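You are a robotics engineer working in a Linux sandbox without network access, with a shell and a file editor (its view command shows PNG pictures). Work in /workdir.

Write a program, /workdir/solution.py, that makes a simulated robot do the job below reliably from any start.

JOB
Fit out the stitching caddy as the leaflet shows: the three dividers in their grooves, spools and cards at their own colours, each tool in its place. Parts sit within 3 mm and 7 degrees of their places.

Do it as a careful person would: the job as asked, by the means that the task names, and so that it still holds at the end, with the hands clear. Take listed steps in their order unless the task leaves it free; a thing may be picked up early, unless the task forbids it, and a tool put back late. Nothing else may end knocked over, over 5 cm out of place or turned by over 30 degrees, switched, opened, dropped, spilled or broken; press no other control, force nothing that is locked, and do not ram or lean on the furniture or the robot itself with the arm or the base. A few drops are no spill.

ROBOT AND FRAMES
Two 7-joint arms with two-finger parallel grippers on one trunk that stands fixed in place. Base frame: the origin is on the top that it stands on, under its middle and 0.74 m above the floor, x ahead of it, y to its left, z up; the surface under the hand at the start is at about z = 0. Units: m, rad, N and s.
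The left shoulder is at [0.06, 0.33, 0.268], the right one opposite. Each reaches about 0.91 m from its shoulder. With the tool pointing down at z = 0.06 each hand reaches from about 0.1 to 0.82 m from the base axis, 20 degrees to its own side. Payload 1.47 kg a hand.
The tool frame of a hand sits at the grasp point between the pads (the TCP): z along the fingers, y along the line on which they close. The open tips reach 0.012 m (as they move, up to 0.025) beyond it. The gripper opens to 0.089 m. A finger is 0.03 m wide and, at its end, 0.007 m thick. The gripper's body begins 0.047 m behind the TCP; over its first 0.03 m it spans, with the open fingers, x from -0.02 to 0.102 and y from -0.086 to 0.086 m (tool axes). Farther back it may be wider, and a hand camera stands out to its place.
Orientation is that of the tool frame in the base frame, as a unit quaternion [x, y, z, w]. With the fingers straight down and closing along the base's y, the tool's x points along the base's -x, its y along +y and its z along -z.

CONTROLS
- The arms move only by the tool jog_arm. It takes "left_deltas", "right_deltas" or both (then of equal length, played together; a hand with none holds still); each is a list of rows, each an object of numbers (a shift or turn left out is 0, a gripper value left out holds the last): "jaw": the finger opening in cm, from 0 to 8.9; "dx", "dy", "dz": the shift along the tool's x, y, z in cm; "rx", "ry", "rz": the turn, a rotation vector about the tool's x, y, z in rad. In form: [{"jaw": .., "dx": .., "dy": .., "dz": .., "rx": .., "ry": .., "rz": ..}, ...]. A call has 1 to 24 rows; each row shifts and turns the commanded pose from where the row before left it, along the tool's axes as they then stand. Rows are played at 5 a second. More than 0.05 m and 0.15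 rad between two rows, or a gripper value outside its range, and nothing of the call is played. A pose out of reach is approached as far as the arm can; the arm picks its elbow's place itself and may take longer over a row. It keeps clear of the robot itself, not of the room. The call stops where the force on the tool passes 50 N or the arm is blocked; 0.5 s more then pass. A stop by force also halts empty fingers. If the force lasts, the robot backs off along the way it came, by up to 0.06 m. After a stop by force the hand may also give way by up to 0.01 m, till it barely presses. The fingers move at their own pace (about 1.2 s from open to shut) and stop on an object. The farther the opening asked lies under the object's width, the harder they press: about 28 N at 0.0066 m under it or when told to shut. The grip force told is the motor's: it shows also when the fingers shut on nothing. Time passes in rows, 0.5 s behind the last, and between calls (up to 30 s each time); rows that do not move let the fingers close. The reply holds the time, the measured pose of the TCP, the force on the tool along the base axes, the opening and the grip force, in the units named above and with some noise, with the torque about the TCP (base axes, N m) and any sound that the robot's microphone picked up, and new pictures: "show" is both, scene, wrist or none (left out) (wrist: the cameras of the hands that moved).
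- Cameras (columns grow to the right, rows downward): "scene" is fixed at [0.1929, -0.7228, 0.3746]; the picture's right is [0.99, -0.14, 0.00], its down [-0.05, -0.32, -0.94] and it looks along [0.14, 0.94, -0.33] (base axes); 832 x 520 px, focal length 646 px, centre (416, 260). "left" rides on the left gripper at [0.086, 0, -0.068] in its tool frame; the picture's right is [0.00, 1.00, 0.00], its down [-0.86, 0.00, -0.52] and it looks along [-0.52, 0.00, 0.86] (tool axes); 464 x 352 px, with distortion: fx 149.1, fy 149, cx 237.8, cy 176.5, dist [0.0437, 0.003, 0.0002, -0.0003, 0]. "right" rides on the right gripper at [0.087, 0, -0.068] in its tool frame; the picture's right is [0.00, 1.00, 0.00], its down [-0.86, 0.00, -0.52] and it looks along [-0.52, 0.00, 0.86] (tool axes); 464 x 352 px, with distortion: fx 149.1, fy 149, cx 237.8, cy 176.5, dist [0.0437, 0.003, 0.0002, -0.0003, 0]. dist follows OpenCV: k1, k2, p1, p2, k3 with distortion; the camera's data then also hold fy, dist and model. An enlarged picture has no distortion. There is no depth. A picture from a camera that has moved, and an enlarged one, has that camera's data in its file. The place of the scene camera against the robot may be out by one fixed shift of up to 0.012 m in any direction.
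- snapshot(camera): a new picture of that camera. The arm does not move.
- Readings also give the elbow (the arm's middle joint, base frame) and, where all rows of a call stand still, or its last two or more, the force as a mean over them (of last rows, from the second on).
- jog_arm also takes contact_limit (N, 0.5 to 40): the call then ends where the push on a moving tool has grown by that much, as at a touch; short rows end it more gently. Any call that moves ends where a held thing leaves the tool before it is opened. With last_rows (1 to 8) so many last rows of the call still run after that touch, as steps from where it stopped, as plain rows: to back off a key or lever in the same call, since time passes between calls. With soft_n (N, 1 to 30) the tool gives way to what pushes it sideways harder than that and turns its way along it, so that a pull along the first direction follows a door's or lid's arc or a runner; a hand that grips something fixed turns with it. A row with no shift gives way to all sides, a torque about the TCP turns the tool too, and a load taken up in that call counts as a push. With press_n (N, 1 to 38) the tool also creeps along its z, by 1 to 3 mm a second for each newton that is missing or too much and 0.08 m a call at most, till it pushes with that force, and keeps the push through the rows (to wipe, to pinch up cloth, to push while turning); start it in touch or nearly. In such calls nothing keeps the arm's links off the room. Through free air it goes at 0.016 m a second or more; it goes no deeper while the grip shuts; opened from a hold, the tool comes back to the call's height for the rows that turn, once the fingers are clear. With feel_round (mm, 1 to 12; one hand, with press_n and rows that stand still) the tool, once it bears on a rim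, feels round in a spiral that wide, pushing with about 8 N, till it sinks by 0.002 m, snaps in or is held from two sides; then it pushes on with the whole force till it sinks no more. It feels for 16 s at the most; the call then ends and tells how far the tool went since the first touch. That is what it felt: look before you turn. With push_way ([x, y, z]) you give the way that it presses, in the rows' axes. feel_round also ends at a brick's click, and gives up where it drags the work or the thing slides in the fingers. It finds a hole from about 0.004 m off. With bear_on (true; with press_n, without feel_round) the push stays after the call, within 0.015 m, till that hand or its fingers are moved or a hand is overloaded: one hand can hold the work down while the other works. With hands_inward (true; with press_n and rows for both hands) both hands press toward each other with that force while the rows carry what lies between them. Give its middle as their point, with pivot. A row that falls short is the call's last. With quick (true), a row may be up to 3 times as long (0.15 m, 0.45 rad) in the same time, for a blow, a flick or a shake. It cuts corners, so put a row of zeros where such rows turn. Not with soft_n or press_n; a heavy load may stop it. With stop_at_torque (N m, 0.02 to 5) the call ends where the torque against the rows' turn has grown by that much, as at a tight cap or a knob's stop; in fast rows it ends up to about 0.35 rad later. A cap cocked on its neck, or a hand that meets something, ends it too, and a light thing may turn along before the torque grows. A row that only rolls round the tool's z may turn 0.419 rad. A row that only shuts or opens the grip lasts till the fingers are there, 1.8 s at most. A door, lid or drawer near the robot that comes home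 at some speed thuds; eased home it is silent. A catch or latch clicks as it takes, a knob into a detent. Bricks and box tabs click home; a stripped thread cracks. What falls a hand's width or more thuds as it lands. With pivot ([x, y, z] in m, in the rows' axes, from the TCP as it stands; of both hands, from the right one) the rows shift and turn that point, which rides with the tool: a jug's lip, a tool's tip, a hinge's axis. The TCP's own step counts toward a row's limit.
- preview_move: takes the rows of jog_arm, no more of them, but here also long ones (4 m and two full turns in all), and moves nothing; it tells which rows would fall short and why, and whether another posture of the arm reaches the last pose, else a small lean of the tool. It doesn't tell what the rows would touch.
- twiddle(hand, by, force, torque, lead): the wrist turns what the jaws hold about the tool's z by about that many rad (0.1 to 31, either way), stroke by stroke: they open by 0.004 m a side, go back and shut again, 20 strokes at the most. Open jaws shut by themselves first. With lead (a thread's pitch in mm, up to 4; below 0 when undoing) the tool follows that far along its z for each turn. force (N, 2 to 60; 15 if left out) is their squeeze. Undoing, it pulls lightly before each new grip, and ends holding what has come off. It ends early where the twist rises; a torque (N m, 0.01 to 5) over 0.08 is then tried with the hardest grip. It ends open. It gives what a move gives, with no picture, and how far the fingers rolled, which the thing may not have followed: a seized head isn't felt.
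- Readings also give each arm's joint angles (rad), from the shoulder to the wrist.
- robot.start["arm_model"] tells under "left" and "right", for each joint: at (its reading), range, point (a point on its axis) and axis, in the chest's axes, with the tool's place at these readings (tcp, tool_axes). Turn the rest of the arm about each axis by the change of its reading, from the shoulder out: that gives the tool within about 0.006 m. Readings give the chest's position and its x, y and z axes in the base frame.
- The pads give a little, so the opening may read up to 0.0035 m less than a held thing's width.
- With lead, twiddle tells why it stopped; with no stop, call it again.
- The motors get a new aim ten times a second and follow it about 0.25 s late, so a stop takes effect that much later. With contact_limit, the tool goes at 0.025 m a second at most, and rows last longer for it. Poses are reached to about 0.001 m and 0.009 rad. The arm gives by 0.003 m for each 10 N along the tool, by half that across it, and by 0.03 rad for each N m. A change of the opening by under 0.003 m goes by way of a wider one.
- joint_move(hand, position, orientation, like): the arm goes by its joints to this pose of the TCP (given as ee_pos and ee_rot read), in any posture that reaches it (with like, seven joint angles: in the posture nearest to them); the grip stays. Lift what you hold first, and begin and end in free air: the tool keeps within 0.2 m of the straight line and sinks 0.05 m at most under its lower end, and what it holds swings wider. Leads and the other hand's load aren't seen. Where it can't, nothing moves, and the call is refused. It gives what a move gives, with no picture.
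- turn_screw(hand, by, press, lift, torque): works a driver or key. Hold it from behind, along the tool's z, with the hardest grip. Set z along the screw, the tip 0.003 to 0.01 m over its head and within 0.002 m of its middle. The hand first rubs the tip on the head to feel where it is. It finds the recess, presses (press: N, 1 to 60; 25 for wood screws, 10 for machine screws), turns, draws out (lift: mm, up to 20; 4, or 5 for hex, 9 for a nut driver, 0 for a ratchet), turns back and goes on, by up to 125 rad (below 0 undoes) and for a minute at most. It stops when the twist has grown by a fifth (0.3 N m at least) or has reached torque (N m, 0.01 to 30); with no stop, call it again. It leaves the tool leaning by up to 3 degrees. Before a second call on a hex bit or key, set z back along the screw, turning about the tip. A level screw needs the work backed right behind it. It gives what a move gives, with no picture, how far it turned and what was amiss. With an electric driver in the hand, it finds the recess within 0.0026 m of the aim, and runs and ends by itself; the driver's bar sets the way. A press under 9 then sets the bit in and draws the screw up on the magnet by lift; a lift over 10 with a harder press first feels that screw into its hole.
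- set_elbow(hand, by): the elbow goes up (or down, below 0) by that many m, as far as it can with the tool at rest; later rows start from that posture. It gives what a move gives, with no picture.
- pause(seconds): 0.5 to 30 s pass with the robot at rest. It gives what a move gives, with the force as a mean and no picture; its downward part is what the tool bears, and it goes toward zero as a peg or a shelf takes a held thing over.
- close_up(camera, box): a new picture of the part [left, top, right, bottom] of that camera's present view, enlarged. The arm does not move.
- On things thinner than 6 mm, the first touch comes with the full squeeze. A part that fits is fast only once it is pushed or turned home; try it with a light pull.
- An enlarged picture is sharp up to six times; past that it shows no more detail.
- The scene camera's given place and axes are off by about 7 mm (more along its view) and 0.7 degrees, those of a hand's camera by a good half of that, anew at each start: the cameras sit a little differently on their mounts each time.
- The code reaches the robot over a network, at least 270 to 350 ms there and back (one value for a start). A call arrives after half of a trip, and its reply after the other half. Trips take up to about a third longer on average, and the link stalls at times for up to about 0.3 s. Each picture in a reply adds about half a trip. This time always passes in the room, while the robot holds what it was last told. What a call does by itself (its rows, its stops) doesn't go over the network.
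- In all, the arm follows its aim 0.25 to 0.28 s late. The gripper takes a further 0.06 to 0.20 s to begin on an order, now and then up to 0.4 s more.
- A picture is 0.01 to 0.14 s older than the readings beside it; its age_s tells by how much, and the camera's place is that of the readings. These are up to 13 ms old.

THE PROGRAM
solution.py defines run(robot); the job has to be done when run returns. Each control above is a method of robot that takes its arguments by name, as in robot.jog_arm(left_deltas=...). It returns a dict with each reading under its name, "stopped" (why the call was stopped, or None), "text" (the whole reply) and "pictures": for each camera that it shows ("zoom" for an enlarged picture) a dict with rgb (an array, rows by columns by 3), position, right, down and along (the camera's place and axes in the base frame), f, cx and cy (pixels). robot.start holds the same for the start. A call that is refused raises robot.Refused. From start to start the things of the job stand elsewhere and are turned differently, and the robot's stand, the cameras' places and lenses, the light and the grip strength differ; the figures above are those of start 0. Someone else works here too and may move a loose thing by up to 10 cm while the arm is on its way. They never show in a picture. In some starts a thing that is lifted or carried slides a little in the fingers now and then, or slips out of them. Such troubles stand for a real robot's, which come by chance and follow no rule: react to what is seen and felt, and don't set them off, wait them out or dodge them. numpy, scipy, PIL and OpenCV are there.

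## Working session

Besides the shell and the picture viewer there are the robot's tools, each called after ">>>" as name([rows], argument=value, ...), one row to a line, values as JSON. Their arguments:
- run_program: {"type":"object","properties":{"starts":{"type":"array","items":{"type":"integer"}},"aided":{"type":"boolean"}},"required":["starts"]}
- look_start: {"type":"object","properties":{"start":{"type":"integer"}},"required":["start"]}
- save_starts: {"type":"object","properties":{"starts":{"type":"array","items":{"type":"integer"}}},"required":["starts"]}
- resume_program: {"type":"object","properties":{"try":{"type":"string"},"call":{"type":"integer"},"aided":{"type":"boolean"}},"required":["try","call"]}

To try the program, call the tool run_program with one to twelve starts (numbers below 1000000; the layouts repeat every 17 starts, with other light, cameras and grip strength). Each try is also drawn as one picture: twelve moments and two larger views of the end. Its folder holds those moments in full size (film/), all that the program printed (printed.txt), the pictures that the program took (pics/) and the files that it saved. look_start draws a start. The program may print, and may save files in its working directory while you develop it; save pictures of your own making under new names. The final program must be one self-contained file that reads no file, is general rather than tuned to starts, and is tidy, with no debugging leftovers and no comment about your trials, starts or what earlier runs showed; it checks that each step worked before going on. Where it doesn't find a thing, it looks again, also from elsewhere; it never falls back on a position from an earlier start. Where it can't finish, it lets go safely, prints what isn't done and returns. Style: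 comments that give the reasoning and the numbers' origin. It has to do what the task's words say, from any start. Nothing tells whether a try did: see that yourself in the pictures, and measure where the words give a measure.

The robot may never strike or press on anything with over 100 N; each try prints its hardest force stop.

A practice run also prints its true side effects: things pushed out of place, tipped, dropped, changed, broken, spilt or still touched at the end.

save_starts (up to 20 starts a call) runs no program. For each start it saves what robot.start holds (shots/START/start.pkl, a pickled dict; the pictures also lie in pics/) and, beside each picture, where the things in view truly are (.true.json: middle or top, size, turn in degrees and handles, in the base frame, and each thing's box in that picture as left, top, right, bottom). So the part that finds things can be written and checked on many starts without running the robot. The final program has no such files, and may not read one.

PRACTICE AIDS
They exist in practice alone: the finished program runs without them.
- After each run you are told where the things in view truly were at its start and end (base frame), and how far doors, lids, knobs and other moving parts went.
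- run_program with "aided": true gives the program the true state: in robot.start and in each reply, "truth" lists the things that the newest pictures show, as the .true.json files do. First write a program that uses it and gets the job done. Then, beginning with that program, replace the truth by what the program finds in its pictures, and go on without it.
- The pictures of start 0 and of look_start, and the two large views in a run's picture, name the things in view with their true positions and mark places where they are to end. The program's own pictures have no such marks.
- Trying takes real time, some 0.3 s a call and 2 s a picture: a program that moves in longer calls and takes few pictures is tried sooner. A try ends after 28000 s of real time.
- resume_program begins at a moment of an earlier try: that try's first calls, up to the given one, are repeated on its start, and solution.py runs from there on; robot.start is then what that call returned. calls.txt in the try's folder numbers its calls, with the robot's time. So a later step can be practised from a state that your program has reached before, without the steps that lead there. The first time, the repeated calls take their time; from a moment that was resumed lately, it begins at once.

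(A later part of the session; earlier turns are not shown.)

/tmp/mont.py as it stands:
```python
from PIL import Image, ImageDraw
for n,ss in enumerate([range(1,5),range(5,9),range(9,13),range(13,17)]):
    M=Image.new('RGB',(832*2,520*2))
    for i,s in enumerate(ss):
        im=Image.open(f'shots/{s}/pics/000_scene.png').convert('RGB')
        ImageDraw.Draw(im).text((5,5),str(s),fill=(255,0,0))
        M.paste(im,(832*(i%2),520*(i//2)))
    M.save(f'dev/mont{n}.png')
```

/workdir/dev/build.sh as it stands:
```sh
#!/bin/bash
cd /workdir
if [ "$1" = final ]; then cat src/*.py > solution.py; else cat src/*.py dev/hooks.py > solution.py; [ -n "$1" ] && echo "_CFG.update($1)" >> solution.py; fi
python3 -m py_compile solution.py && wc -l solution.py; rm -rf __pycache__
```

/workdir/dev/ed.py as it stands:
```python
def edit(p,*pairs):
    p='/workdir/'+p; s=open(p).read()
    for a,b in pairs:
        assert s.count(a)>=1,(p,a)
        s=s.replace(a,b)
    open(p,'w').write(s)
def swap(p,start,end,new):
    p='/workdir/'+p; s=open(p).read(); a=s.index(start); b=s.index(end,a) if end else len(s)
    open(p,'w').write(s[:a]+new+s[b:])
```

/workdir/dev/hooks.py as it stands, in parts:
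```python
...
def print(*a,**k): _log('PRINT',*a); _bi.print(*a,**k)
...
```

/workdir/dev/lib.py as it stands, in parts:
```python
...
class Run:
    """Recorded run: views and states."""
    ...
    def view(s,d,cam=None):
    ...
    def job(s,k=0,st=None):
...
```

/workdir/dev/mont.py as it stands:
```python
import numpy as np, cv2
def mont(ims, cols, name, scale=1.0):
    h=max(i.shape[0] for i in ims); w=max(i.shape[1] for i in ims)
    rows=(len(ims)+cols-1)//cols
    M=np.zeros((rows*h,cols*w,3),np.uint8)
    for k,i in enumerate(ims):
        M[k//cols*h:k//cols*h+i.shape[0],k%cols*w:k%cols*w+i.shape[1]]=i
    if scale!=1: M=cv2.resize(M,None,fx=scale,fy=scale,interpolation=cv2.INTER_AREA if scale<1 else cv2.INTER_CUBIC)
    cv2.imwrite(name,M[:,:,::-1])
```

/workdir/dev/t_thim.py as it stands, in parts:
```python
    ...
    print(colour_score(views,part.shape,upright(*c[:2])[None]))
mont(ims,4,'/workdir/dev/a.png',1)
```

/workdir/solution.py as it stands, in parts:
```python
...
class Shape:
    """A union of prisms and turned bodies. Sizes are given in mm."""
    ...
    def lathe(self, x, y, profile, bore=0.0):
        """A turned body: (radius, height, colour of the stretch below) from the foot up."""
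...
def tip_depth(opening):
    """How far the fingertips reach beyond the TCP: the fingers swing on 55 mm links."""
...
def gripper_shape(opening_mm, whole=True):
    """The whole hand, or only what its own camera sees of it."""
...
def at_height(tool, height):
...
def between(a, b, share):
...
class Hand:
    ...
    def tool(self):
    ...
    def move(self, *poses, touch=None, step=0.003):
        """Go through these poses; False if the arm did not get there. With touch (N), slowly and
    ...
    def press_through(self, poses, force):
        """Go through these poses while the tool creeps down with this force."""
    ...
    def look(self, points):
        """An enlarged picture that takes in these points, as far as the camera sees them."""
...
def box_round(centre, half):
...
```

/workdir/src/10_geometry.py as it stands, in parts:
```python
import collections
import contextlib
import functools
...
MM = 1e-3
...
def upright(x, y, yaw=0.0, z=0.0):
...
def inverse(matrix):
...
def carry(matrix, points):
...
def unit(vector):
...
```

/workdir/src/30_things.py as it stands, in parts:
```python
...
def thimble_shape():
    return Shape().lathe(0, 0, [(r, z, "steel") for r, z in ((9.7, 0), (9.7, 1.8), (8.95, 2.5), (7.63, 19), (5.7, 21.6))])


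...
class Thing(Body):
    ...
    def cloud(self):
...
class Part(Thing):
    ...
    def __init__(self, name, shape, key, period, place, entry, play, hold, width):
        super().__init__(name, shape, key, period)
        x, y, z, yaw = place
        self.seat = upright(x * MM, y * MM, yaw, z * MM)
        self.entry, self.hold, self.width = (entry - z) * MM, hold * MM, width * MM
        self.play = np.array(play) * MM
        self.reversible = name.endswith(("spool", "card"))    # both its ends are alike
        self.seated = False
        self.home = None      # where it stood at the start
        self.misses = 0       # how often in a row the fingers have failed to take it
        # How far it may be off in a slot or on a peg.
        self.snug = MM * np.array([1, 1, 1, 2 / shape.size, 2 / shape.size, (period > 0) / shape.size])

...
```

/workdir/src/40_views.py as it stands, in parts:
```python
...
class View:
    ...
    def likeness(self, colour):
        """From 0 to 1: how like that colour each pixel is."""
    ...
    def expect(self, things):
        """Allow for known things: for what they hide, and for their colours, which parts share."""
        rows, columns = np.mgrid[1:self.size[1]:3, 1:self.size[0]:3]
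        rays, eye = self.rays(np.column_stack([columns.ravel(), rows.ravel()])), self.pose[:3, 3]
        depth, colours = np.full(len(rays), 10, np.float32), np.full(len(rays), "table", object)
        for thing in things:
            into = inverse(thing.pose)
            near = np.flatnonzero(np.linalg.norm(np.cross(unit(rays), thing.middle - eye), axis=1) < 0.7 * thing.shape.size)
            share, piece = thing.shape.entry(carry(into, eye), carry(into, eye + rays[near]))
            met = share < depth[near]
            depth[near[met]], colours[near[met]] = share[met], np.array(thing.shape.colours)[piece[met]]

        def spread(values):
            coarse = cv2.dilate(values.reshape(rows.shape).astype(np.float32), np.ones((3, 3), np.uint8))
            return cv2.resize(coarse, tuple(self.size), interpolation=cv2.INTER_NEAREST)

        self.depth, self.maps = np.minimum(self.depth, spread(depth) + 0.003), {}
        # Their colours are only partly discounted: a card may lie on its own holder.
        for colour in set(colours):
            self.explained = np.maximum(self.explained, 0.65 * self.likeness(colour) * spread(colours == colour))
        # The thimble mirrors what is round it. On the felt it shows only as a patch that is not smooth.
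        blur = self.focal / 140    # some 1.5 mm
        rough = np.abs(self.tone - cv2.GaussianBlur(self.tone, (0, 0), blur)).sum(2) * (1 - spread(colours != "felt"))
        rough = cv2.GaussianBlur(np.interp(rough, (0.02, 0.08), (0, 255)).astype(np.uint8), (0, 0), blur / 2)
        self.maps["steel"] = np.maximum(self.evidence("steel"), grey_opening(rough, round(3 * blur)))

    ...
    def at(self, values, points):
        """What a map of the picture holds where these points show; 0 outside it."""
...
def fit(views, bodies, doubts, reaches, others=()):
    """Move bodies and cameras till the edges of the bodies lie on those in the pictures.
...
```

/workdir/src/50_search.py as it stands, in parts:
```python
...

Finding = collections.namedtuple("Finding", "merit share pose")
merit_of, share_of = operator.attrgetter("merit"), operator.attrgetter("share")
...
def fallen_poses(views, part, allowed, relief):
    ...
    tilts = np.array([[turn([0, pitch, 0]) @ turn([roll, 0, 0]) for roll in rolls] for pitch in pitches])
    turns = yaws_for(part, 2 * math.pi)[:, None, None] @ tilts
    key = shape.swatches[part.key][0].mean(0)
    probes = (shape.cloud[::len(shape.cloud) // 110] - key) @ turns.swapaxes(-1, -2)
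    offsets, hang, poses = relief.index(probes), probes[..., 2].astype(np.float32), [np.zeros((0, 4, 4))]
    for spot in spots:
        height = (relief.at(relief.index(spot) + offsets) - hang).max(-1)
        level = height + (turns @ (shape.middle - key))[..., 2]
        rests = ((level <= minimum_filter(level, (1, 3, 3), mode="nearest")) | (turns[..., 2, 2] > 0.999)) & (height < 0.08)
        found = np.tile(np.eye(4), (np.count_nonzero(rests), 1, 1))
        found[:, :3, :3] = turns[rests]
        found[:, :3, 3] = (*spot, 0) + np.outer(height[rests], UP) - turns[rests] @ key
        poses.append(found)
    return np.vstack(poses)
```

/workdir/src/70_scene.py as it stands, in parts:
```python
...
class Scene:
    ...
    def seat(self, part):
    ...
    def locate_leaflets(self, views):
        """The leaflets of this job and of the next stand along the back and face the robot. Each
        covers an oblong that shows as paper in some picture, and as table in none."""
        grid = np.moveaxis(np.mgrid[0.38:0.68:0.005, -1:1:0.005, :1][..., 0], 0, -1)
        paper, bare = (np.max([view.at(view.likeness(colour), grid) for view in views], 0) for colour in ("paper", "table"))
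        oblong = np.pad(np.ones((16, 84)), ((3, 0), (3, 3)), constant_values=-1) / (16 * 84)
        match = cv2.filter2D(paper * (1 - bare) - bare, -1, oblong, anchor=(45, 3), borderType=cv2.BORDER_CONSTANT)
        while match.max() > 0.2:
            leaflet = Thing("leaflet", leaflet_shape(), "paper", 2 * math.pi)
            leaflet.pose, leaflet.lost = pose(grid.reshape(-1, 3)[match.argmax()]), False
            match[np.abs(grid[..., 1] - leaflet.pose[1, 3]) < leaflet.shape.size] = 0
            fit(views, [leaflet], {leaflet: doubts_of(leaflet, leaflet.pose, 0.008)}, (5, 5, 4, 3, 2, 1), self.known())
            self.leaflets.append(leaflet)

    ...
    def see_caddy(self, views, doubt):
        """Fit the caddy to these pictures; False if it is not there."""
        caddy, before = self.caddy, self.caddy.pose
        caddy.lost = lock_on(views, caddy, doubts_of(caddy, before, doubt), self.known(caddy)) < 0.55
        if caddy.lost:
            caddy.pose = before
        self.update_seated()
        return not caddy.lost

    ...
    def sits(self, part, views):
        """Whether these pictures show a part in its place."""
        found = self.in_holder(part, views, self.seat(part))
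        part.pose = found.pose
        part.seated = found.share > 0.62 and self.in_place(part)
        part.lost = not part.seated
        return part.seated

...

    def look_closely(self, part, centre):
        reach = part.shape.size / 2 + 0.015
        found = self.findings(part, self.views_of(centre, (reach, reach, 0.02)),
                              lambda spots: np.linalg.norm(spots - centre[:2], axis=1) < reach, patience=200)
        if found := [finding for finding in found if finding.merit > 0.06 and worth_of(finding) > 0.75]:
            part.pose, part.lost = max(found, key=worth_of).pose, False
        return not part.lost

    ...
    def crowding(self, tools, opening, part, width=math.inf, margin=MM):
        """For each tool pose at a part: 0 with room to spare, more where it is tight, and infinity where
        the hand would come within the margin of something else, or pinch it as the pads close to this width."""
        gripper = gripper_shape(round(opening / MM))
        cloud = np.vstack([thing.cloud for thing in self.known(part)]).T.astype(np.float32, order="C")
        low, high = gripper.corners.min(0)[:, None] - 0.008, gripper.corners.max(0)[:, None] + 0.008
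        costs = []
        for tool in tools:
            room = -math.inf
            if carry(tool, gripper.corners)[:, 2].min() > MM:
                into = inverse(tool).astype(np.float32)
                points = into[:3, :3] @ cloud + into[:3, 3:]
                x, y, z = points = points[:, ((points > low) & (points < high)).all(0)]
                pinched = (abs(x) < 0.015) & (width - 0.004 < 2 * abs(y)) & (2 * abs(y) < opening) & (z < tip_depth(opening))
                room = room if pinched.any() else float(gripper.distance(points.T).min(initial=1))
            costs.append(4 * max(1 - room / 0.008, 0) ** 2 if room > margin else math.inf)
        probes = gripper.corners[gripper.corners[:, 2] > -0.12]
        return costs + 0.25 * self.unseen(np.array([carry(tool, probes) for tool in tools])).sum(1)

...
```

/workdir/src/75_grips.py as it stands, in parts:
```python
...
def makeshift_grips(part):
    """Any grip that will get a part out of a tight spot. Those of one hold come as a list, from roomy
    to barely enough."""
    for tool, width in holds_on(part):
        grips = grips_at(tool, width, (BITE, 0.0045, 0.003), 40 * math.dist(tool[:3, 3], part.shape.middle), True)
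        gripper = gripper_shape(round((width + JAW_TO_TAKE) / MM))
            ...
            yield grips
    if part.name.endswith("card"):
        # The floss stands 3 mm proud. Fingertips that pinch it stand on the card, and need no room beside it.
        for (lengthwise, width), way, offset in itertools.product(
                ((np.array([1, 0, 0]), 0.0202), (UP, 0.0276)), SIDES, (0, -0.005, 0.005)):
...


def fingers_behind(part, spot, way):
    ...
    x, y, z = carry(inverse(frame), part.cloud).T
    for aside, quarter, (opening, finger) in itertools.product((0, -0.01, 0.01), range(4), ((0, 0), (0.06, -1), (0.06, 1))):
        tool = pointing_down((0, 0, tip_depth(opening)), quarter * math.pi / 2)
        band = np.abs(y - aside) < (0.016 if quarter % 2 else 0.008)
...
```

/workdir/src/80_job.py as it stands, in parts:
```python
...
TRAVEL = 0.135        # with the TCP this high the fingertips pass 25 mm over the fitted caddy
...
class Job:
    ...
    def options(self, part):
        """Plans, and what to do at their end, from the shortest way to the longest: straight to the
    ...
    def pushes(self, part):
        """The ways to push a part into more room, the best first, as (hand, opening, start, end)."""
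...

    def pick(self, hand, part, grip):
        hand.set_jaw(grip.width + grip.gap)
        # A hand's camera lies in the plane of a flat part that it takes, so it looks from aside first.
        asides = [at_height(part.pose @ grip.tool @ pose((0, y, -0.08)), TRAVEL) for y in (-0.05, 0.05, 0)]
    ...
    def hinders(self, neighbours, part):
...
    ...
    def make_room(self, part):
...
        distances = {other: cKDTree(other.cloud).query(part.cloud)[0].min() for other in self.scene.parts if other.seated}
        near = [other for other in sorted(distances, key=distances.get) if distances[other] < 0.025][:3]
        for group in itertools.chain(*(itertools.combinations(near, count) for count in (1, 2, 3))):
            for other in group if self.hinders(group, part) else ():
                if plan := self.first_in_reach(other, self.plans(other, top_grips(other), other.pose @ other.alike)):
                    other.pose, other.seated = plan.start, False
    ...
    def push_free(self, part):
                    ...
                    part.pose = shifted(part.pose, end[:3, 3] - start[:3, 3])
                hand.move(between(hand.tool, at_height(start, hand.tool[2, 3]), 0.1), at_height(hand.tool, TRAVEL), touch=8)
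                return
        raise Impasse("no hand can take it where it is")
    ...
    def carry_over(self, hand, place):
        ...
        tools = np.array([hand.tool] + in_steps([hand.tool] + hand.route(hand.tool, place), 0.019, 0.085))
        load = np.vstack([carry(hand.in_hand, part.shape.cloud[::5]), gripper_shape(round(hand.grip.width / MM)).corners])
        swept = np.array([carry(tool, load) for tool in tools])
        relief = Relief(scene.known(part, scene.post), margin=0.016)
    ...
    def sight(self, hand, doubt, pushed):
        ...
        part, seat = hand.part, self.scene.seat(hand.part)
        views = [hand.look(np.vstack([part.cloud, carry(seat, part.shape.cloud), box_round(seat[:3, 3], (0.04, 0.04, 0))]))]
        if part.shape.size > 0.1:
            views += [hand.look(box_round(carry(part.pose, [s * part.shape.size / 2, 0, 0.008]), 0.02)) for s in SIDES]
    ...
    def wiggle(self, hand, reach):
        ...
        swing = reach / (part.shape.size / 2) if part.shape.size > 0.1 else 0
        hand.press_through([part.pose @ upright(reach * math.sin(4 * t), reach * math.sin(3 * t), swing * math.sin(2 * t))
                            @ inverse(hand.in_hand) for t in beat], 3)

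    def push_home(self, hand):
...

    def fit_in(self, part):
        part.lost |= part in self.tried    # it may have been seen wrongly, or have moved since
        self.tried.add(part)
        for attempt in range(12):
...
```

```bash
cd /workdir; python3 - <<'EOF'
import sys; sys.path.insert(0,'/workdir/dev')
from ed import *
edit('src/10_geometry.py',("import collections\n",'''"""Fit out the stitching caddy as its leaflet shows.

The hand cameras first survey the table. Each thing is found by its colours, and then the edges of
a model of it are fitted to enlarged pictures. The parts go in one by one, in the leaflet's order.
Their holders leave 0.5 to 1.5 mm of play, far less than the cameras' mounts may be off, so a held
part and the caddy are measured in the same picture, and the last millimetres are done by feel.
Each part is looked at once it is in, and all again at the end. What has fallen or was moved is
looked for anew, and is stood up or passed to the other hand if it cannot go in as it lies.
"""

import collections
'''))
edit('src/30_things.py',
("""    return Shape().lathe(0, 0, [(r, z, "steel") for r, z in ((9.7, 0), (9.7, 1.8), (8.95, 2.5), (7.63, 19), (5.7, 21.6))])""",
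"""    profile = (9.7, 0), (9.7, 1.8), (8.95, 2.5), (7.63, 19), (5.7, 21.6)
    return Shape().lathe(0, 0, [(r, z, "steel") for r, z in profile])"""),
("# where it stood at the start","# where the first survey showed it"))
edit('src/40_views.py',
("""            near = np.flatnonzero(np.linalg.norm(np.cross(unit(rays), thing.middle - eye), axis=1) < 0.7 * thing.shape.size)
""","""            passing = np.linalg.norm(np.cross(unit(rays), thing.middle - eye), axis=1)
            near = np.flatnonzero(passing < 0.7 * thing.shape.size)
"""))
edit('src/50_search.py',
("""        rests = ((level <= minimum_filter(level, (1, 3, 3), mode="nearest")) | (turns[..., 2, 2] > 0.999)) & (height < 0.08)
""","""        lowest = level <= minimum_filter(level, (1, 3, 3), mode="nearest")
        rests = (lowest | (turns[..., 2, 2] > 0.999)) & (height < 0.08)
"""),
("""Finding = collections.namedtuple(""","""# share: how many of its edges fit. merit: that share times the score of its colours.
Finding = collections.namedtuple("""))
edit('src/70_scene.py',
("""        paper, bare = (np.max([view.at(view.likeness(colour), grid) for view in views], 0) for colour in ("paper", "table"))
""","""        paper, bare = (np.max([view.at(view.likeness(colour), grid) for view in views], 0)
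                       for colour in ("paper", "table"))
        # In squares of 5 mm: the front 80 mm of the 420 mm board, with a bare border.
"""),
("""                pinched = (abs(x) < 0.015) & (width - 0.004 < 2 * abs(y)) & (2 * abs(y) < opening) & (z < tip_depth(opening))
""","""                between_pads = (abs(x) < 0.015) & (2 * abs(y) < opening) & (z < tip_depth(opening))
                pinched = between_pads & (2 * abs(y) > width - 0.004)
"""),
('''        """Whether these pictures show a part in its place."""''',
'''        """Whether these pictures show a part in its place. An empty holder lends it up to half of
        its edges, and the part itself shows three quarters or more."""'''),
('''        """Fit the caddy to these pictures; False if it is not there."""''',
'''        """Fit the caddy to these pictures; False if it is not there. Its dark inner edges hardly
        show, so less is asked of it than a good fit."""'''))
edit('src/75_grips.py',
("""    for aside, quarter, (opening, finger) in itertools.product((0, -0.01, 0.01), range(4), ((0, 0), (0.06, -1), (0.06, 1))):
""","""    fingers = (0, 0), (0.06, -1), (0.06, 1)
    for aside, quarter, (opening, finger) in itertools.product((0, -0.01, 0.01), range(4), fingers):
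"""),
("""        # The floss stands 3 mm proud. Fingertips that pinch it stand on the card, and need no room beside it.
""","""        # The floss, 20.2 by 27.6 mm, stands 3 mm proud. Fingertips that pinch it stand on the
        # card itself, and need no room beside it.
"""))
edit('src/80_job.py',
("""        distances = {other: cKDTree(other.cloud).query(part.cloud)[0].min() for other in self.scene.parts if other.seated}
""","""        distances = {other: cKDTree(other.cloud).query(part.cloud)[0].min()
                     for other in self.scene.parts if other.seated}
"""),
("""                hand.move(between(hand.tool, at_height(start, hand.tool[2, 3]), 0.1), at_height(hand.tool, TRAVEL), touch=8)
""","""                eased_off = between(hand.tool, at_height(start, hand.tool[2, 3]), 0.1)
                hand.move(eased_off, at_height(hand.tool, TRAVEL), touch=8)
"""),
("""        load = np.vstack([carry(hand.in_hand, part.shape.cloud[::5]), gripper_shape(round(hand.grip.width / MM)).corners])
""","""        gripper = gripper_shape(round(hand.grip.width / MM))
        load = np.vstack([carry(hand.in_hand, part.shape.cloud[::5]), gripper.corners])
"""),
("""        views = [hand.look(np.vstack([part.cloud, carry(seat, part.shape.cloud), box_round(seat[:3, 3], (0.04, 0.04, 0))]))]
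""","""        surroundings = box_round(seat[:3, 3], (0.04, 0.04, 0))
        views = [hand.look(np.vstack([part.cloud, carry(seat, part.shape.cloud), surroundings]))]
"""),
("""        hand.press_through([part.pose @ upright(reach * math.sin(4 * t), reach * math.sin(3 * t), swing * math.sin(2 * t))
                            @ inverse(hand.in_hand) for t in beat], 3)
""","""        shifts = [upright(reach * math.sin(4 * t), reach * math.sin(3 * t), swing * math.sin(2 * t)) for t in beat]
        hand.press_through([part.pose @ shift @ inverse(hand.in_hand) for shift in shifts], 3)
"""),
("""            for other in group if self.hinders(group, part) else ():
                if plan :=""","""            if not self.hinders(group, part):
                continue
            for other in group:
                if plan :="""),
("""    def fit_in(self, part):
""","""    def fit_in(self, part):
        \"\"\"A part that has fallen may need four steps, and each of them may fail once or twice.\"\"\"
"""),
("""    def pick(self, hand, part, grip):
""","""    def pick(self, hand, part, grip):
        \"\"\"Take a part, looking at it twice on the way down: someone may have moved it.\"\"\"
"""),
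("""    def look_closely(self, part, centre):
""","""    def look_closely(self, part, centre):
        \"\"\"True if close pictures from three sides show the part there, by its colours and its edges.\"\"\"
"""))
EOF
dev/build.sh final; python3 dev/names.py | tail -4; sed -n '/def hinders/,/def push_free/p;/def fit_in/,$p' solution.py; timeout 200 python3 - <<'EOF'
import sys; sys.path.insert(0,'dev')
from lib import *
R=Run('023_start11'); job=R.job(3); sc=job.scene
p=[p for p in sc.parts if not p.seated][0]
print(p.name,len(next(job.options(p))[0]), len(job.pushes(p)))
S=pickle.load(open('runs/023_start11/searches.pkl','rb'))
print(len(S))
EOF
timeout 200 python3 dev/t_fall.py 023_start11 0,1 | cut -c1-200
```

```text
2251 solution.py
unused []
unused methods []
unknown attributes []
long lines 5
    def hinders(self, neighbours, part):
        """Whether a part could be taken if these were not there."""
        for neighbour in neighbours:
            neighbour.lost = True
        plans = self.ways_out(part)
        for neighbour in neighbours:
            neighbour.lost = False
        return bool(plans)

    def make_room(self, part):
        """Take out a part that is already in, if it keeps the fingers from one that fell beside it."""
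        distances = {other: cKDTree(other.cloud).query(part.cloud)[0].min() for other in self.scene.parts if other.seated}
        near = [other for other in sorted(distances, key=distances.get) if distances[other] < 0.025][:3]
        for group in itertools.chain(*(itertools.combinations(near, count) for count in (1, 2, 3))):
            for other in group if self.hinders(group, part) else ():
                if plan := self.first_in_reach(other, self.plans(other, top_grips(other), other.pose @ other.alike)):
                    other.pose, other.seated = plan.start, False
                    self.taken_out.append(other)
                    self.pick(plan.hand, other, plan.grip)
                    self.put_aside(plan.hand)
                    return True
        return False

    def push_free(self, part):
    def fit_in(self, part):
        part.lost |= part in self.tried    # it may have been seen wrongly, or have moved since
        self.tried.add(part)
        for attempt in range(12):
            self.unrest = np.clip(attempt - 2, 0, 5) * 1.5
            try:
                self.advance(part)
            except self.mishaps as mishap:
                print(f"{part.name}: {mishap}")
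                self.regroup()
                if isinstance(mishap, Impasse):
                    return
            if part.seated:
                return

    def run(self):
        """The handle divider locks the short ones and is in the way of the hands, so it goes in
        only when all else has been seen in its place."""
        self.scene.take_stock()
        *others, handle = self.scene.parts
        for _ in range(6):
            due = [part for part in others if not part.seated] or [handle] * (not handle.seated)
            if not due:
                return
            for part in due:
                self.fit_in(part)
                if part.seated:
                    taken_out, self.taken_out = self.taken_out, []
                    for other in taken_out:
                        self.fit_in(other)
            self.inspect()

    def finish(self):
        self.regroup()
        for hand in self.scene.hands.values():
            hand.park()
        left = [part.name for part in self.scene.parts if not part.seated]
        print("not done: " + ", ".join(left) if left else "all parts are in their places")


def run(robot):
    job = Job(robot)
    try:
        job.run()
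    except job.mishaps as mishap:
        print(mishap)
    finally:
        job.finish()
green spool 220 0
2
023_start11 0 349 pink card 12 6s 0.17/0.91 [318, -75, 32] t7 (off 1.1 t7) | 0.09/0.41 [325, -78, 24] t101 (off 11.0 t7) | 0.08/0.55 [317, -74, 23] t0 (off 8.0 t7)
023_start11 1 360 pink card 3 2s 0.20/0.84 [318, -75, 32] t7 (off 1.4 t7) | 0.18/0.83 [318, -75, 32] t7 (off 1.4 t7) | 0.10/0.31 [313, -76, 28] t104 (off 5.4 t7)
Traceback (most recent call last):
  File "<stdin>", line 57, in <module>
  File "/workdir/dev/ed.py", line 4, in edit
    assert s.count(a)>=1,(p,a)
           ^^^^^^^^^^^^^
AssertionError: ('/workdir/src/80_job.py', '    def look_closely(self, part, centre):\n')
```

```bash
cd /workdir; python3 - <<'EOF'
import sys; sys.path.insert(0,'/workdir/dev')
from ed import *
edit('src/80_job.py',
("""        distances = {other: cKDTree(other.cloud).query(part.cloud)[0].min() for other in self.scene.parts if other.seated}
""","""        distances = {other: cKDTree(other.cloud).query(part.cloud)[0].min()
                     for other in self.scene.parts if other.seated}
"""),
("""                hand.move(between(hand.tool, at_height(start, hand.tool[2, 3]), 0.1), at_height(hand.tool, TRAVEL), touch=8)
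""","""                eased_off = between(hand.tool, at_height(start, hand.tool[2, 3]), 0.1)
                hand.move(eased_off, at_height(hand.tool, TRAVEL), touch=8)
"""),
("""        load = np.vstack([carry(hand.in_hand, part.shape.cloud[::5]), gripper_shape(round(hand.grip.width / MM)).corners])
""","""        gripper = gripper_shape(round(hand.grip.width / MM))
        load = np.vstack([carry(hand.in_hand, part.shape.cloud[::5]), gripper.corners])
"""),
("""        views = [hand.look(np.vstack([part.cloud, carry(seat, part.shape.cloud), box_round(seat[:3, 3], (0.04, 0.04, 0))]))]
""","""        surroundings = box_round(seat[:3, 3], (0.04, 0.04, 0))
        views = [hand.look(np.vstack([part.cloud, carry(seat, part.shape.cloud), surroundings]))]
"""),
("""        hand.press_through([part.pose @ upright(reach * math.sin(4 * t), reach * math.sin(3 * t), swing * math.sin(2 * t))
                            @ inverse(hand.in_hand) for t in beat], 3)
""","""        shifts = [upright(reach * math.sin(4 * t), reach * math.sin(3 * t), swing * math.sin(2 * t)) for t in beat]
        hand.press_through([part.pose @ shift @ inverse(hand.in_hand) for shift in shifts], 3)
"""),
("""            for other in group if self.hinders(group, part) else ():
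                if plan :=""","""            if not self.hinders(group, part):
                continue
            for other in group:
                if plan :="""),
("""    def fit_in(self, part):
""","""    def fit_in(self, part):
        \"\"\"A part that has fallen may need four steps, and each of them may fail once or twice.\"\"\"
"""),
("""    def pick(self, hand, part, grip):
""","""    def pick(self, hand, part, grip):
        \"\"\"Take a part, looking at it twice on the way down: someone may have moved it.\"\"\"
"""))
edit('src/70_scene.py',("""    def look_closely(self, part, centre):
""","""    def look_closely(self, part, centre):
        \"\"\"True if close pictures from three sides show the part there, by its colours and its edges.\"\"\"
"""))
EOF
dev/build.sh final; python3 dev/names.py | tail -4; grep -n "open(\|pickle\|_log\|_CFG" solution.py; rm -rf /tmp/src_027; cp -r src /tmp/src_027; md5sum solution.py; ls shots | tr '\n' ' '; ls runs | sed 's/.*start//' | sort -n | uniq | tr '\n' ' '; ls pics | head
```

```text
2260 solution.py
unused []
unused methods []
unknown attributes []
long lines 0
a3075c544f0da014092b951a4c2359c5  solution.py
0 1 10 11 12 13 14 15 16 2 3 4 5 6 7 8 9 0 1 2 3 4 5 6 7 8 9 10 11 12 13 14 15 16 
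```

>>> run_program(starts=[1004,1005,1006,1007,1008])

```text
start 1004: the program ran to its end; ended at 1076 s after 597 calls; force stops 0; side effects: none; picture: runs/027_start1004/film.png
truly, at the start (base frame, m): stitching caddy middle [0.258, 0.023, 0.021], turned -111.0 degrees; handle divider middle [0.476, 0.03, 0.037], turned -90.0 degrees; short divider middle [0.43, 0.113, 0.014], turned -90.0 degrees; short divider middle [0.43, -0.053, 0.014], turned -90.0 degrees; silk spool middle [0.276, 0.325, 0.02], turned 49.0 degrees; silk spool middle [0.207, 0.224, 0.02], turned -156.0 degrees; silk spool middle [0.121, 0.226, 0.02], turned 83.0 degrees; silk spool middle [0.299, 0.202, 0.02], turned -95.0 degrees; floss card middle [0.259, -0.203, 0.023], turned -90.0 degrees; floss card middle [0.259, -0.157, 0.023], turned -90.0 degrees; floss card middle [0.331, -0.203, 0.023], turned -90.0 degrees; floss card middle [0.331, -0.157, 0.023], turned -90.0 degrees; steel thimble middle [0.263, -0.254, 0.011], turned 158.0 degrees; caddy leaflet middle [0.609, 0.031, 0.133], turned -87.0 degrees; folded t-shirt middle [0.346, 0.516, 0.03], turned -89.0 degrees; spindle gear middle [0.375, -0.36, 0.037], turned -90.0 degrees
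truly, at the end (base frame, m): stitching caddy middle [0.259, 0.022, 0.021], turned -111.0 degrees; handle divider middle [0.259, 0.022, 0.045], turned -111.0 degrees; short divider middle [0.273, 0.058, 0.022], turned -21.0 degrees; short divider middle [0.246, -0.013, 0.022], turned -21.0 degrees; silk spool middle [0.327, 0.098, 0.028], turned -16.0 degrees; silk spool middle [0.314, 0.065, 0.028], turned -76.0 degrees; silk spool middle [0.26, 0.124, 0.028], turned 17.0 degrees; silk spool middle [0.247, 0.091, 0.028], turned -147.0 degrees; floss card middle [0.271, -0.045, 0.031], turned -111.0 degrees; floss card middle [0.258, -0.079, 0.031], turned -111.0 degrees; floss card middle [0.204, -0.02, 0.031], turned -111.0 degrees; floss card middle [0.191, -0.053, 0.031], turned -111.0 degrees; barrel pincushion middle [0.225, 0.035, 0.032], turned -82.0 degrees; needle case middle [0.299, 0.026, 0.042], turned 18.0 degrees; steel thimble middle [0.286, -0.006, 0.039], turned -162.0 degrees; folded t-shirt middle [0.346, 0.516, 0.03], turned -89.0 degrees
orange card: it is not seen to sit in its place
orange card: it is not seen to sit in its place
all parts are in their places

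start 1005: the program ran to its end; ended at 868 s after 482 calls; force stops 0; side effects: none; picture: runs/027_start1005/film.png
truly, at the start (base frame, m): stitching caddy middle [0.287, 0.026, 0.021], turned -94.0 degrees; handle divider middle [0.476, 0.03, 0.037], turned -90.0 degrees; short divider middle [0.43, 0.113, 0.014], turned -90.0 degrees; short divider middle [0.43, -0.053, 0.014], turned -90.0 degrees; silk spool middle [0.439, 0.238, 0.02], turned -101.0 degrees; silk spool middle [0.316, 0.186, 0.02], turned 161.0 degrees; silk spool middle [0.389, 0.349, 0.02], turned 63.0 degrees; silk spool middle [0.245, 0.232, 0.02], turned -157.0 degrees; floss card middle [0.259, -0.203, 0.023], turned -90.0 degrees; floss card middle [0.259, -0.157, 0.023], turned -90.0 degrees; floss card middle [0.331, -0.203, 0.023], turned -90.0 degrees; floss card middle [0.331, -0.157, 0.023], turned -90.0 degrees; barrel pincushion middle [0.304, 0.288, 0.024], turned -13.0 degrees; needle case middle [0.209, -0.25, 0.034], turned 145.0 degrees; steel thimble middle [0.161, -0.24, 0.011], turned 179.0 degrees; caddy leaflet middle [0.611, -0.015, 0.133], turned -90.0 degrees
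truly, at the end (base frame, m): stitching caddy middle [0.287, 0.025, 0.021], turned -95.0 degrees; handle divider middle [0.287, 0.025, 0.045], turned -95.0 degrees; short divider middle [0.29, 0.062, 0.022], turned -5.0 degrees; short divider middle [0.283, -0.013, 0.022], turned -5.0 degrees; silk spool middle [0.33, 0.117, 0.028], turned -131.0 degrees; silk spool middle [0.327, 0.081, 0.028], turned 142.0 degrees; silk spool middle [0.259, 0.123, 0.028], turned 14.0 degrees; silk spool middle [0.256, 0.087, 0.028], turned 167.0 degrees; floss card middle [0.317, -0.037, 0.031], turned -95.0 degrees; floss card middle [0.315, -0.073, 0.031], turned -95.0 degrees; floss card middle [0.246, -0.031, 0.031], turned -95.0 degrees; floss card middle [0.243, -0.067, 0.031], turned -95.0 degrees; barrel pincushion middle [0.25, 0.027, 0.032], turned -63.0 degrees; needle case middle [0.324, 0.039, 0.042], turned -173.0 degrees; steel thimble middle [0.322, 0.003, 0.039], turned 174.0 degrees; folded t-shirt middle [0.345, 0.516, 0.03], turned -89.0 degrees
all parts are in their places

start 1006: the program ran to its end; ended at 1121 s after 637 calls; force stops 0; side effects: none; picture: runs/027_start1006/film.png
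truly, at the start (base frame, m): stitching caddy middle [0.305, 0.03, 0.021], turned -90.0 degrees; handle divider middle [0.476, 0.03, 0.037], turned -90.0 degrees; short divider middle [0.43, 0.113, 0.014], turned -90.0 degrees; short divider middle [0.43, -0.053, 0.014], turned -90.0 degrees; silk spool middle [0.396, 0.331, 0.02], turned 81.0 degrees; silk spool middle [0.114, 0.143, 0.02], turned 80.0 degrees; silk spool middle [0.204, 0.262, 0.02], turned -31.0 degrees; silk spool middle [0.291, 0.241, 0.02], turned -41.0 degrees; floss card middle [0.259, -0.203, 0.023], turned -90.0 degrees; floss card middle [0.259, -0.157, 0.023], turned -90.0 degrees; floss card middle [0.331, -0.203, 0.023], turned -90.0 degrees; floss card middle [0.331, -0.157, 0.023], turned -90.0 degrees; barrel pincushion middle [0.431, 0.263, 0.024], turned 27.0 degrees; needle case middle [0.192, 0.065, 0.034], turned 63.0 degrees; steel thimble middle [0.478, -0.31, 0.011], turned -30.0 degrees; caddy leaflet middle [0.613, 0.009, 0.133], turned -90.0 degrees
truly, at the end (base frame, m): stitching caddy middle [0.305, 0.03, 0.021], turned -90.0 degrees; handle divider middle [0.305, 0.03, 0.045], turned -90.0 degrees; short divider middle [0.305, 0.068, 0.022], turned 0.0 degrees; short divider middle [0.305, -0.008, 0.022], turned 0.0 degrees; silk spool middle [0.341, 0.126, 0.028], turned 18.0 degrees; silk spool middle [0.341, 0.089, 0.028], turned -150.0 degrees; silk spool middle [0.27, 0.125, 0.028], turned -61.0 degrees; silk spool middle [0.269, 0.089, 0.028], turned -71.0 degrees; floss card middle [0.34, -0.029, 0.031], turned -90.0 degrees; floss card middle [0.34, -0.065, 0.031], turned -90.0 degrees; floss card middle [0.268, -0.029, 0.031], turned -90.0 degrees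; floss card middle [0.268, -0.065, 0.031], turned -90.0 degrees; barrel pincushion middle [0.268, 0.03, 0.032], turned -18.0 degrees; needle case middle [0.34, 0.047, 0.042], turned 94.0 degrees; steel thimble middle [0.341, 0.012, 0.039], turned 15.0 degrees; folded t-shirt middle [0.345, 0.516, 0.03], turned -89.0 degrees
yellow spool: it is not where it was
pink card: it is not seen to sit in its place
pincushion: it is not seen to sit in its place
all parts are in their places

start 1007: the program ran to its end; ended at 981 s after 552 calls; force stops 0; side effects: none; picture: runs/027_start1007/film.png
truly, at the start (base frame, m): stitching caddy middle [0.297, 0.031, 0.021], turned -75.0 degrees; handle divider middle [0.476, 0.03, 0.037], turned -90.0 degrees; short divider middle [0.43, 0.113, 0.014], turned -90.0 degrees; short divider middle [0.43, -0.053, 0.014], turned -90.0 degrees; silk spool middle [0.436, 0.306, 0.02], turned -176.0 degrees; silk spool middle [0.297, 0.239, 0.02], turned 121.0 degrees; silk spool middle [0.203, 0.352, 0.02], turned -115.0 degrees; silk spool middle [0.369, 0.211, 0.02], turned 7.0 degrees; floss card middle [0.259, -0.203, 0.023], turned -90.0 degrees; floss card middle [0.259, -0.157, 0.023], turned -90.0 degrees; floss card middle [0.331, -0.203, 0.023], turned -90.0 degrees; floss card middle [0.331, -0.157, 0.023], turned -90.0 degrees; barrel pincushion middle [0.032, 0.166, 0.024], turned 94.0 degrees; needle case middle [0.227, -0.249, 0.034], turned -60.0 degrees; steel thimble middle [0.15, -0.19, 0.011], turned -89.0 degrees; caddy leaflet middle [0.616, 0.083, 0.133], turned -87.0 degrees
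truly, at the end (base frame, m): stitching caddy middle [0.298, 0.031, 0.021], turned -75.0 degrees; handle divider middle [0.297, 0.031, 0.045], turned -75.0 degrees; short divider middle [0.288, 0.068, 0.022], turned -165.0 degrees; short divider middle [0.307, -0.005, 0.022], turned -165.0 degrees; silk spool middle [0.309, 0.133, 0.028], turned 108.0 degrees; silk spool middle [0.317, 0.097, 0.028], turned 105.0 degrees; silk spool middle [0.238, 0.113, 0.028], turned 171.0 degrees; silk spool middle [0.248, 0.08, 0.028], turned -23.0 degrees; floss card middle [0.348, -0.016, 0.031], turned -76.0 degrees; floss card middle [0.357, -0.051, 0.031], turned -75.0 degrees; floss card middle [0.278, -0.035, 0.031], turned -75.0 degrees; floss card middle [0.288, -0.07, 0.031], turned -75.0 degrees; barrel pincushion middle [0.263, 0.022, 0.032], turned 124.0 degrees; needle case middle [0.328, 0.056, 0.042], turned -30.0 degrees; steel thimble middle [0.338, 0.024, 0.039], turned -179.0 degrees; folded t-shirt middle [0.345, 0.516, 0.03], turned -89.0 degrees
teal card: it is not seen to sit in its place
all parts are in their places

start 1008: the program ran to its end; ended at 1033 s after 574 calls; force stops 0; side effects: none; picture: runs/027_start1008/film.png
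truly, at the start (base frame, m): stitching caddy middle [0.271, 0.338, 0.021], turned -83.0 degrees; handle divider middle [0.476, 0.33, 0.037], turned -90.0 degrees; short divider middle [0.43, 0.413, 0.014], turned -90.0 degrees; short divider middle [0.43, 0.247, 0.014], turned -90.0 degrees; silk spool middle [0.291, 0.572, 0.02], turned -151.0 degrees; silk spool middle [0.077, 0.464, 0.02], turned 16.0 degrees; silk spool middle [0.207, 0.528, 0.02], turned 134.0 degrees; silk spool middle [0.408, 0.528, 0.02], turned -178.0 degrees; floss card middle [0.259, 0.097, 0.023], turned -90.0 degrees; floss card middle [0.259, 0.143, 0.023], turned -90.0 degrees; floss card middle [0.331, 0.097, 0.023], turned -90.0 degrees; floss card middle [0.331, 0.143, 0.023], turned -90.0 degrees; barrel pincushion middle [0.153, 0.632, 0.024], turned 66.0 degrees; needle case middle [0.244, 0.068, 0.034], turned -61.0 degrees; steel thimble middle [0.416, 0.028, 0.011], turned -164.0 degrees; spindle gear middle [0.375, -0.06, 0.037], turned -90.0 degrees
truly, at the end (base frame, m): stitching caddy middle [0.272, 0.337, 0.021], turned -83.0 degrees; handle divider middle [0.272, 0.337, 0.045], turned 97.0 degrees; short divider middle [0.268, 0.375, 0.022], turned -173.0 degrees; short divider middle [0.277, 0.3, 0.022], turned 7.0 degrees; silk spool middle [0.296, 0.436, 0.028], turned 170.0 degrees; silk spool middle [0.3, 0.4, 0.028], turned 67.0 degrees; silk spool middle [0.224, 0.427, 0.028], turned -154.0 degrees; silk spool middle [0.23, 0.392, 0.028], turned -111.0 degrees; floss card middle [0.314, 0.283, 0.031], turned -83.0 degrees; floss card middle [0.318, 0.247, 0.031], turned -83.0 degrees; floss card middle [0.244, 0.274, 0.031], turned -83.0 degrees;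 floss card middle [0.247, 0.238, 0.031], turned -83.0 degrees; barrel pincushion middle [0.237, 0.333, 0.032], turned 109.0 degrees; needle case middle [0.305, 0.358, 0.042], turned 5.0 degrees; steel thimble middle [0.309, 0.324, 0.039], turned -166.0 degrees; silk cone middle [0.435, -0.515, 0.037], turned -90.0 degrees
thimble: it is not where it was
pincushion: it is not where it was
all parts are in their places
```

```bash
cd /workdir; ls runs/027_start1004 runs/027_start1004/film; ls runs/027_start1004/pics | tail -8; grep -rl "truly" runs/027_start1004 2>/dev/null | head
```

```text
runs/027_start1004:
calls.txt
film
film.png
pics
printed.txt
solution.py

runs/027_start1004/film:
00_0s.png
01_37s.png
02_83s.png
03_125s.png
04_178s.png
05_253s.png
06_388s.png
07_534s.png
08_697s.png
09_817s.png
10_957s.png
11_1076s.png
639_zoom.json
639_zoom.png
645_zoom.json
645_zoom.png
649_zoom.json
649_zoom.png
652_zoom.json
652_zoom.png
```

View /workdir/runs/027_start1004/film.png

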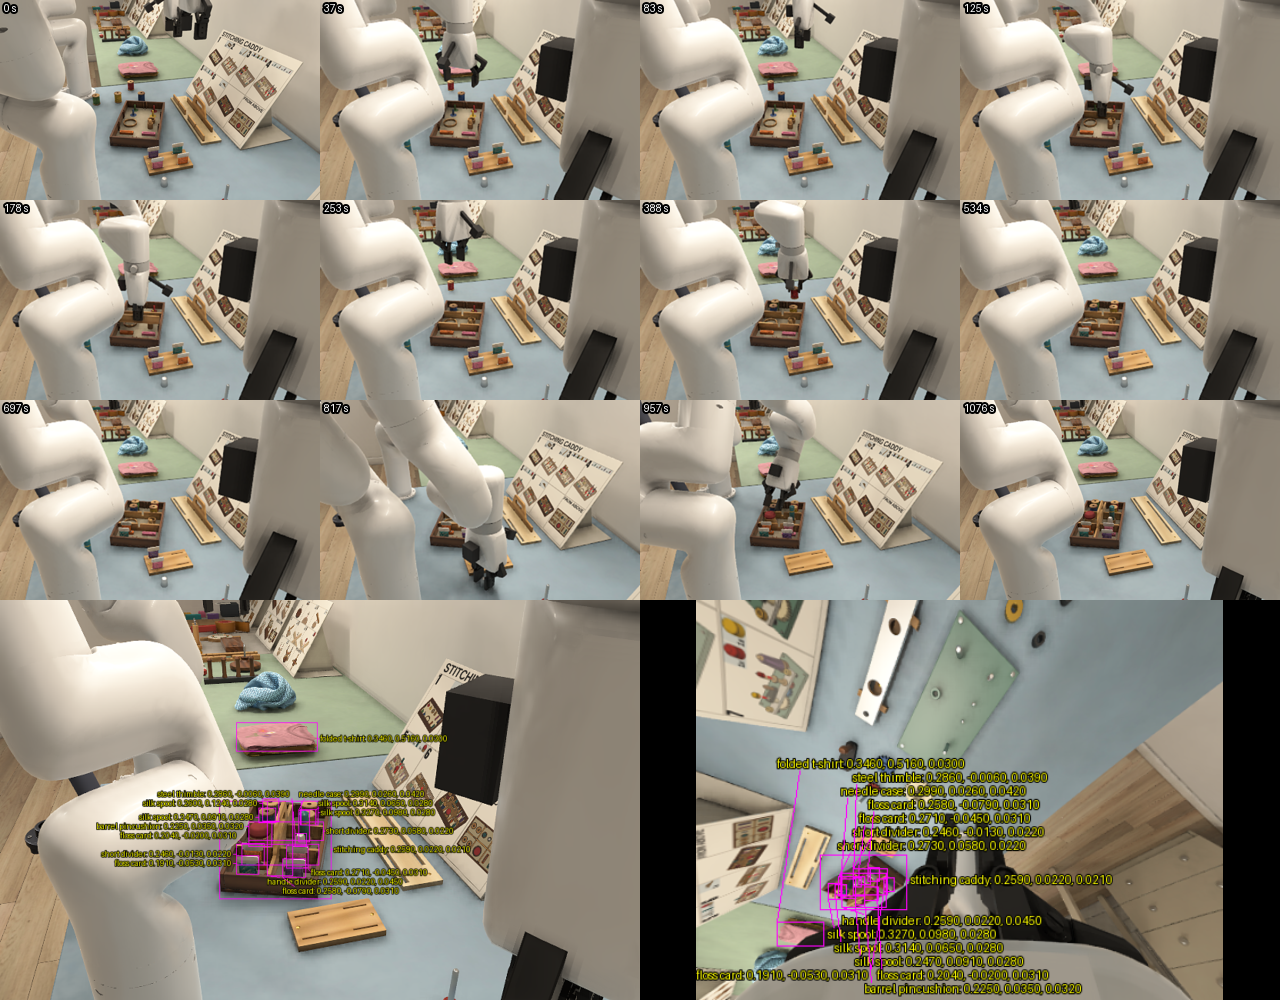

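```bash
cd /workdir; cat > dev/measure.py <<'EOF'
"""measure.py: end positions (mm; caddy x y yaw, then 14 parts x y z) against the seats"""
import sys,math,numpy as np
seats=[(0,0,45),(-38,0,22),(38,0,22)]+[(x,y,28) for x in(-59,-95) for y in(-36,36)]+[(x,y,31) for x in(59,95) for y in(-36,36)]+[(0,-36,32),(-17,36,41.5),(18,36,39)]
kinds=[0,1,1,2,2,2,2,3,3,3,3,4,5,6]
for line in sys.stdin:
    if not line.strip(): continue
    n,*v=line.replace(';',' ').split(); v=np.array(v,float); c,yaw=v[:2],math.radians(v[2]); P=v[3:].reshape(-1,3)
    R=np.array([[math.cos(yaw),-math.sin(yaw)],[math.sin(yaw),math.cos(yaw)]]); L=np.column_stack([(P[:,:2]-c)@R,P[:,2]])
    D=np.linalg.norm(L[:,None]-np.array(seats),axis=2); k=D.argmin(1)
    print(n,'each in a seat of its kind:',sorted(k)==list(range(14)) and [kinds[i] for i in k]==kinds,'worst %.1f mm'%D.min(1).max(),np.round(D.min(1),1).tolist())
EOF
cat > dev/ends.txt <<'EOF'
1004 259 22 -111; 259 22 45; 273 58 22; 246 -13 22; 327 98 28; 314 65 28; 260 124 28; 247 91 28; 271 -45 31; 258 -79 31; 204 -20 31; 191 -53 31; 225 35 32; 299 26 42; 286 -6 39
1005 287 25 -95; 287 25 45; 290 62 22; 283 -13 22; 330 117 28; 327 81 28; 259 123 28; 256 87 28; 317 -37 31; 315 -73 31; 246 -31 31; 243 -67 31; 250 27 32; 324 39 42; 322 3 39
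1006 305 30 -90; 305 30 45; 305 68 22; 305 -8 22; 341 126 28; 341 89 28; 270 125 28; 269 89 28; 340 -29 31; 340 -65 31; 268 -29 31; 268 -65 31; 268 30 32; 340 47 42; 341 12 39
1007 298 31 -75; 297 31 45; 288 68 22; 307 -5 22; 309 133 28; 317 97 28; 238 113 28; 248 80 28; 348 -16 31; 357 -51 31; 278 -35 31; 288 -70 31; 263 22 32; 328 56 42; 338 24 39
1008 272 337 -83; 272 337 45; 268 375 22; 277 300 22; 296 436 28; 300 400 28; 224 427 28; 230 392 28; 314 283 31; 318 247 31; 244 274 31; 247 238 31; 237 333 32; 305 358 42; 309 324 39
EOF
python3 dev/measure.py < dev/ends.txt
cat > dev/lastpics.py <<'EOF'
import sys,glob,cv2
from mont import mont
ims=[]
for d in sorted(glob.glob(f'runs/{sys.argv[1]}_start*')):
    f=sorted(glob.glob(d+'/pics/*_zoom.png'),key=lambda p:int(p.split('/')[-1].split('_')[0]))[-2]; im=cv2.imread(f)[:,:,::-1].copy(); cv2.putText(im,d.split('start')[1],(4,20),0,0.7,(255,0,0),2); ims.append(im)
mont(ims,3,'dev/a.png',1.25)
EOF
python3 dev/lastpics.py 027
```

```text
1004 each in a seat of its kind: True worst 1.7 mm [0.0, 0.6, 0.8, 0.4, 0.9, 0.7, 1.1, 1.1, 0.8, 0.3, 0.9, 0.4, 1.2, 1.7]
1005 each in a seat of its kind: True worst 1.6 mm [0.0, 0.9, 0.7, 1.2, 1.1, 0.5, 0.3, 0.7, 0.5, 0.4, 0.5, 1.6, 0.6, 1.2]
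1006 each in a seat of its kind: True worst 1.1 mm [0.0, 0.0, 0.0, 1.0, 0.0, 1.0, 0.0, 1.0, 1.0, 1.0, 1.0, 1.0, 1.1, 0.0]
1007 each in a seat of its kind: True worst 1.3 mm [1.0, 0.3, 1.1, 1.2, 0.6, 0.8, 1.3, 0.7, 0.6, 0.6, 0.2, 0.4, 1.0, 1.2]
1008 each in a seat of its kind: True worst 1.3 mm [0.0, 0.7, 0.8, 0.4, 0.5, 0.7, 1.2, 0.9, 1.3, 0.5, 0.9, 0.8, 0.9, 1.0]
```

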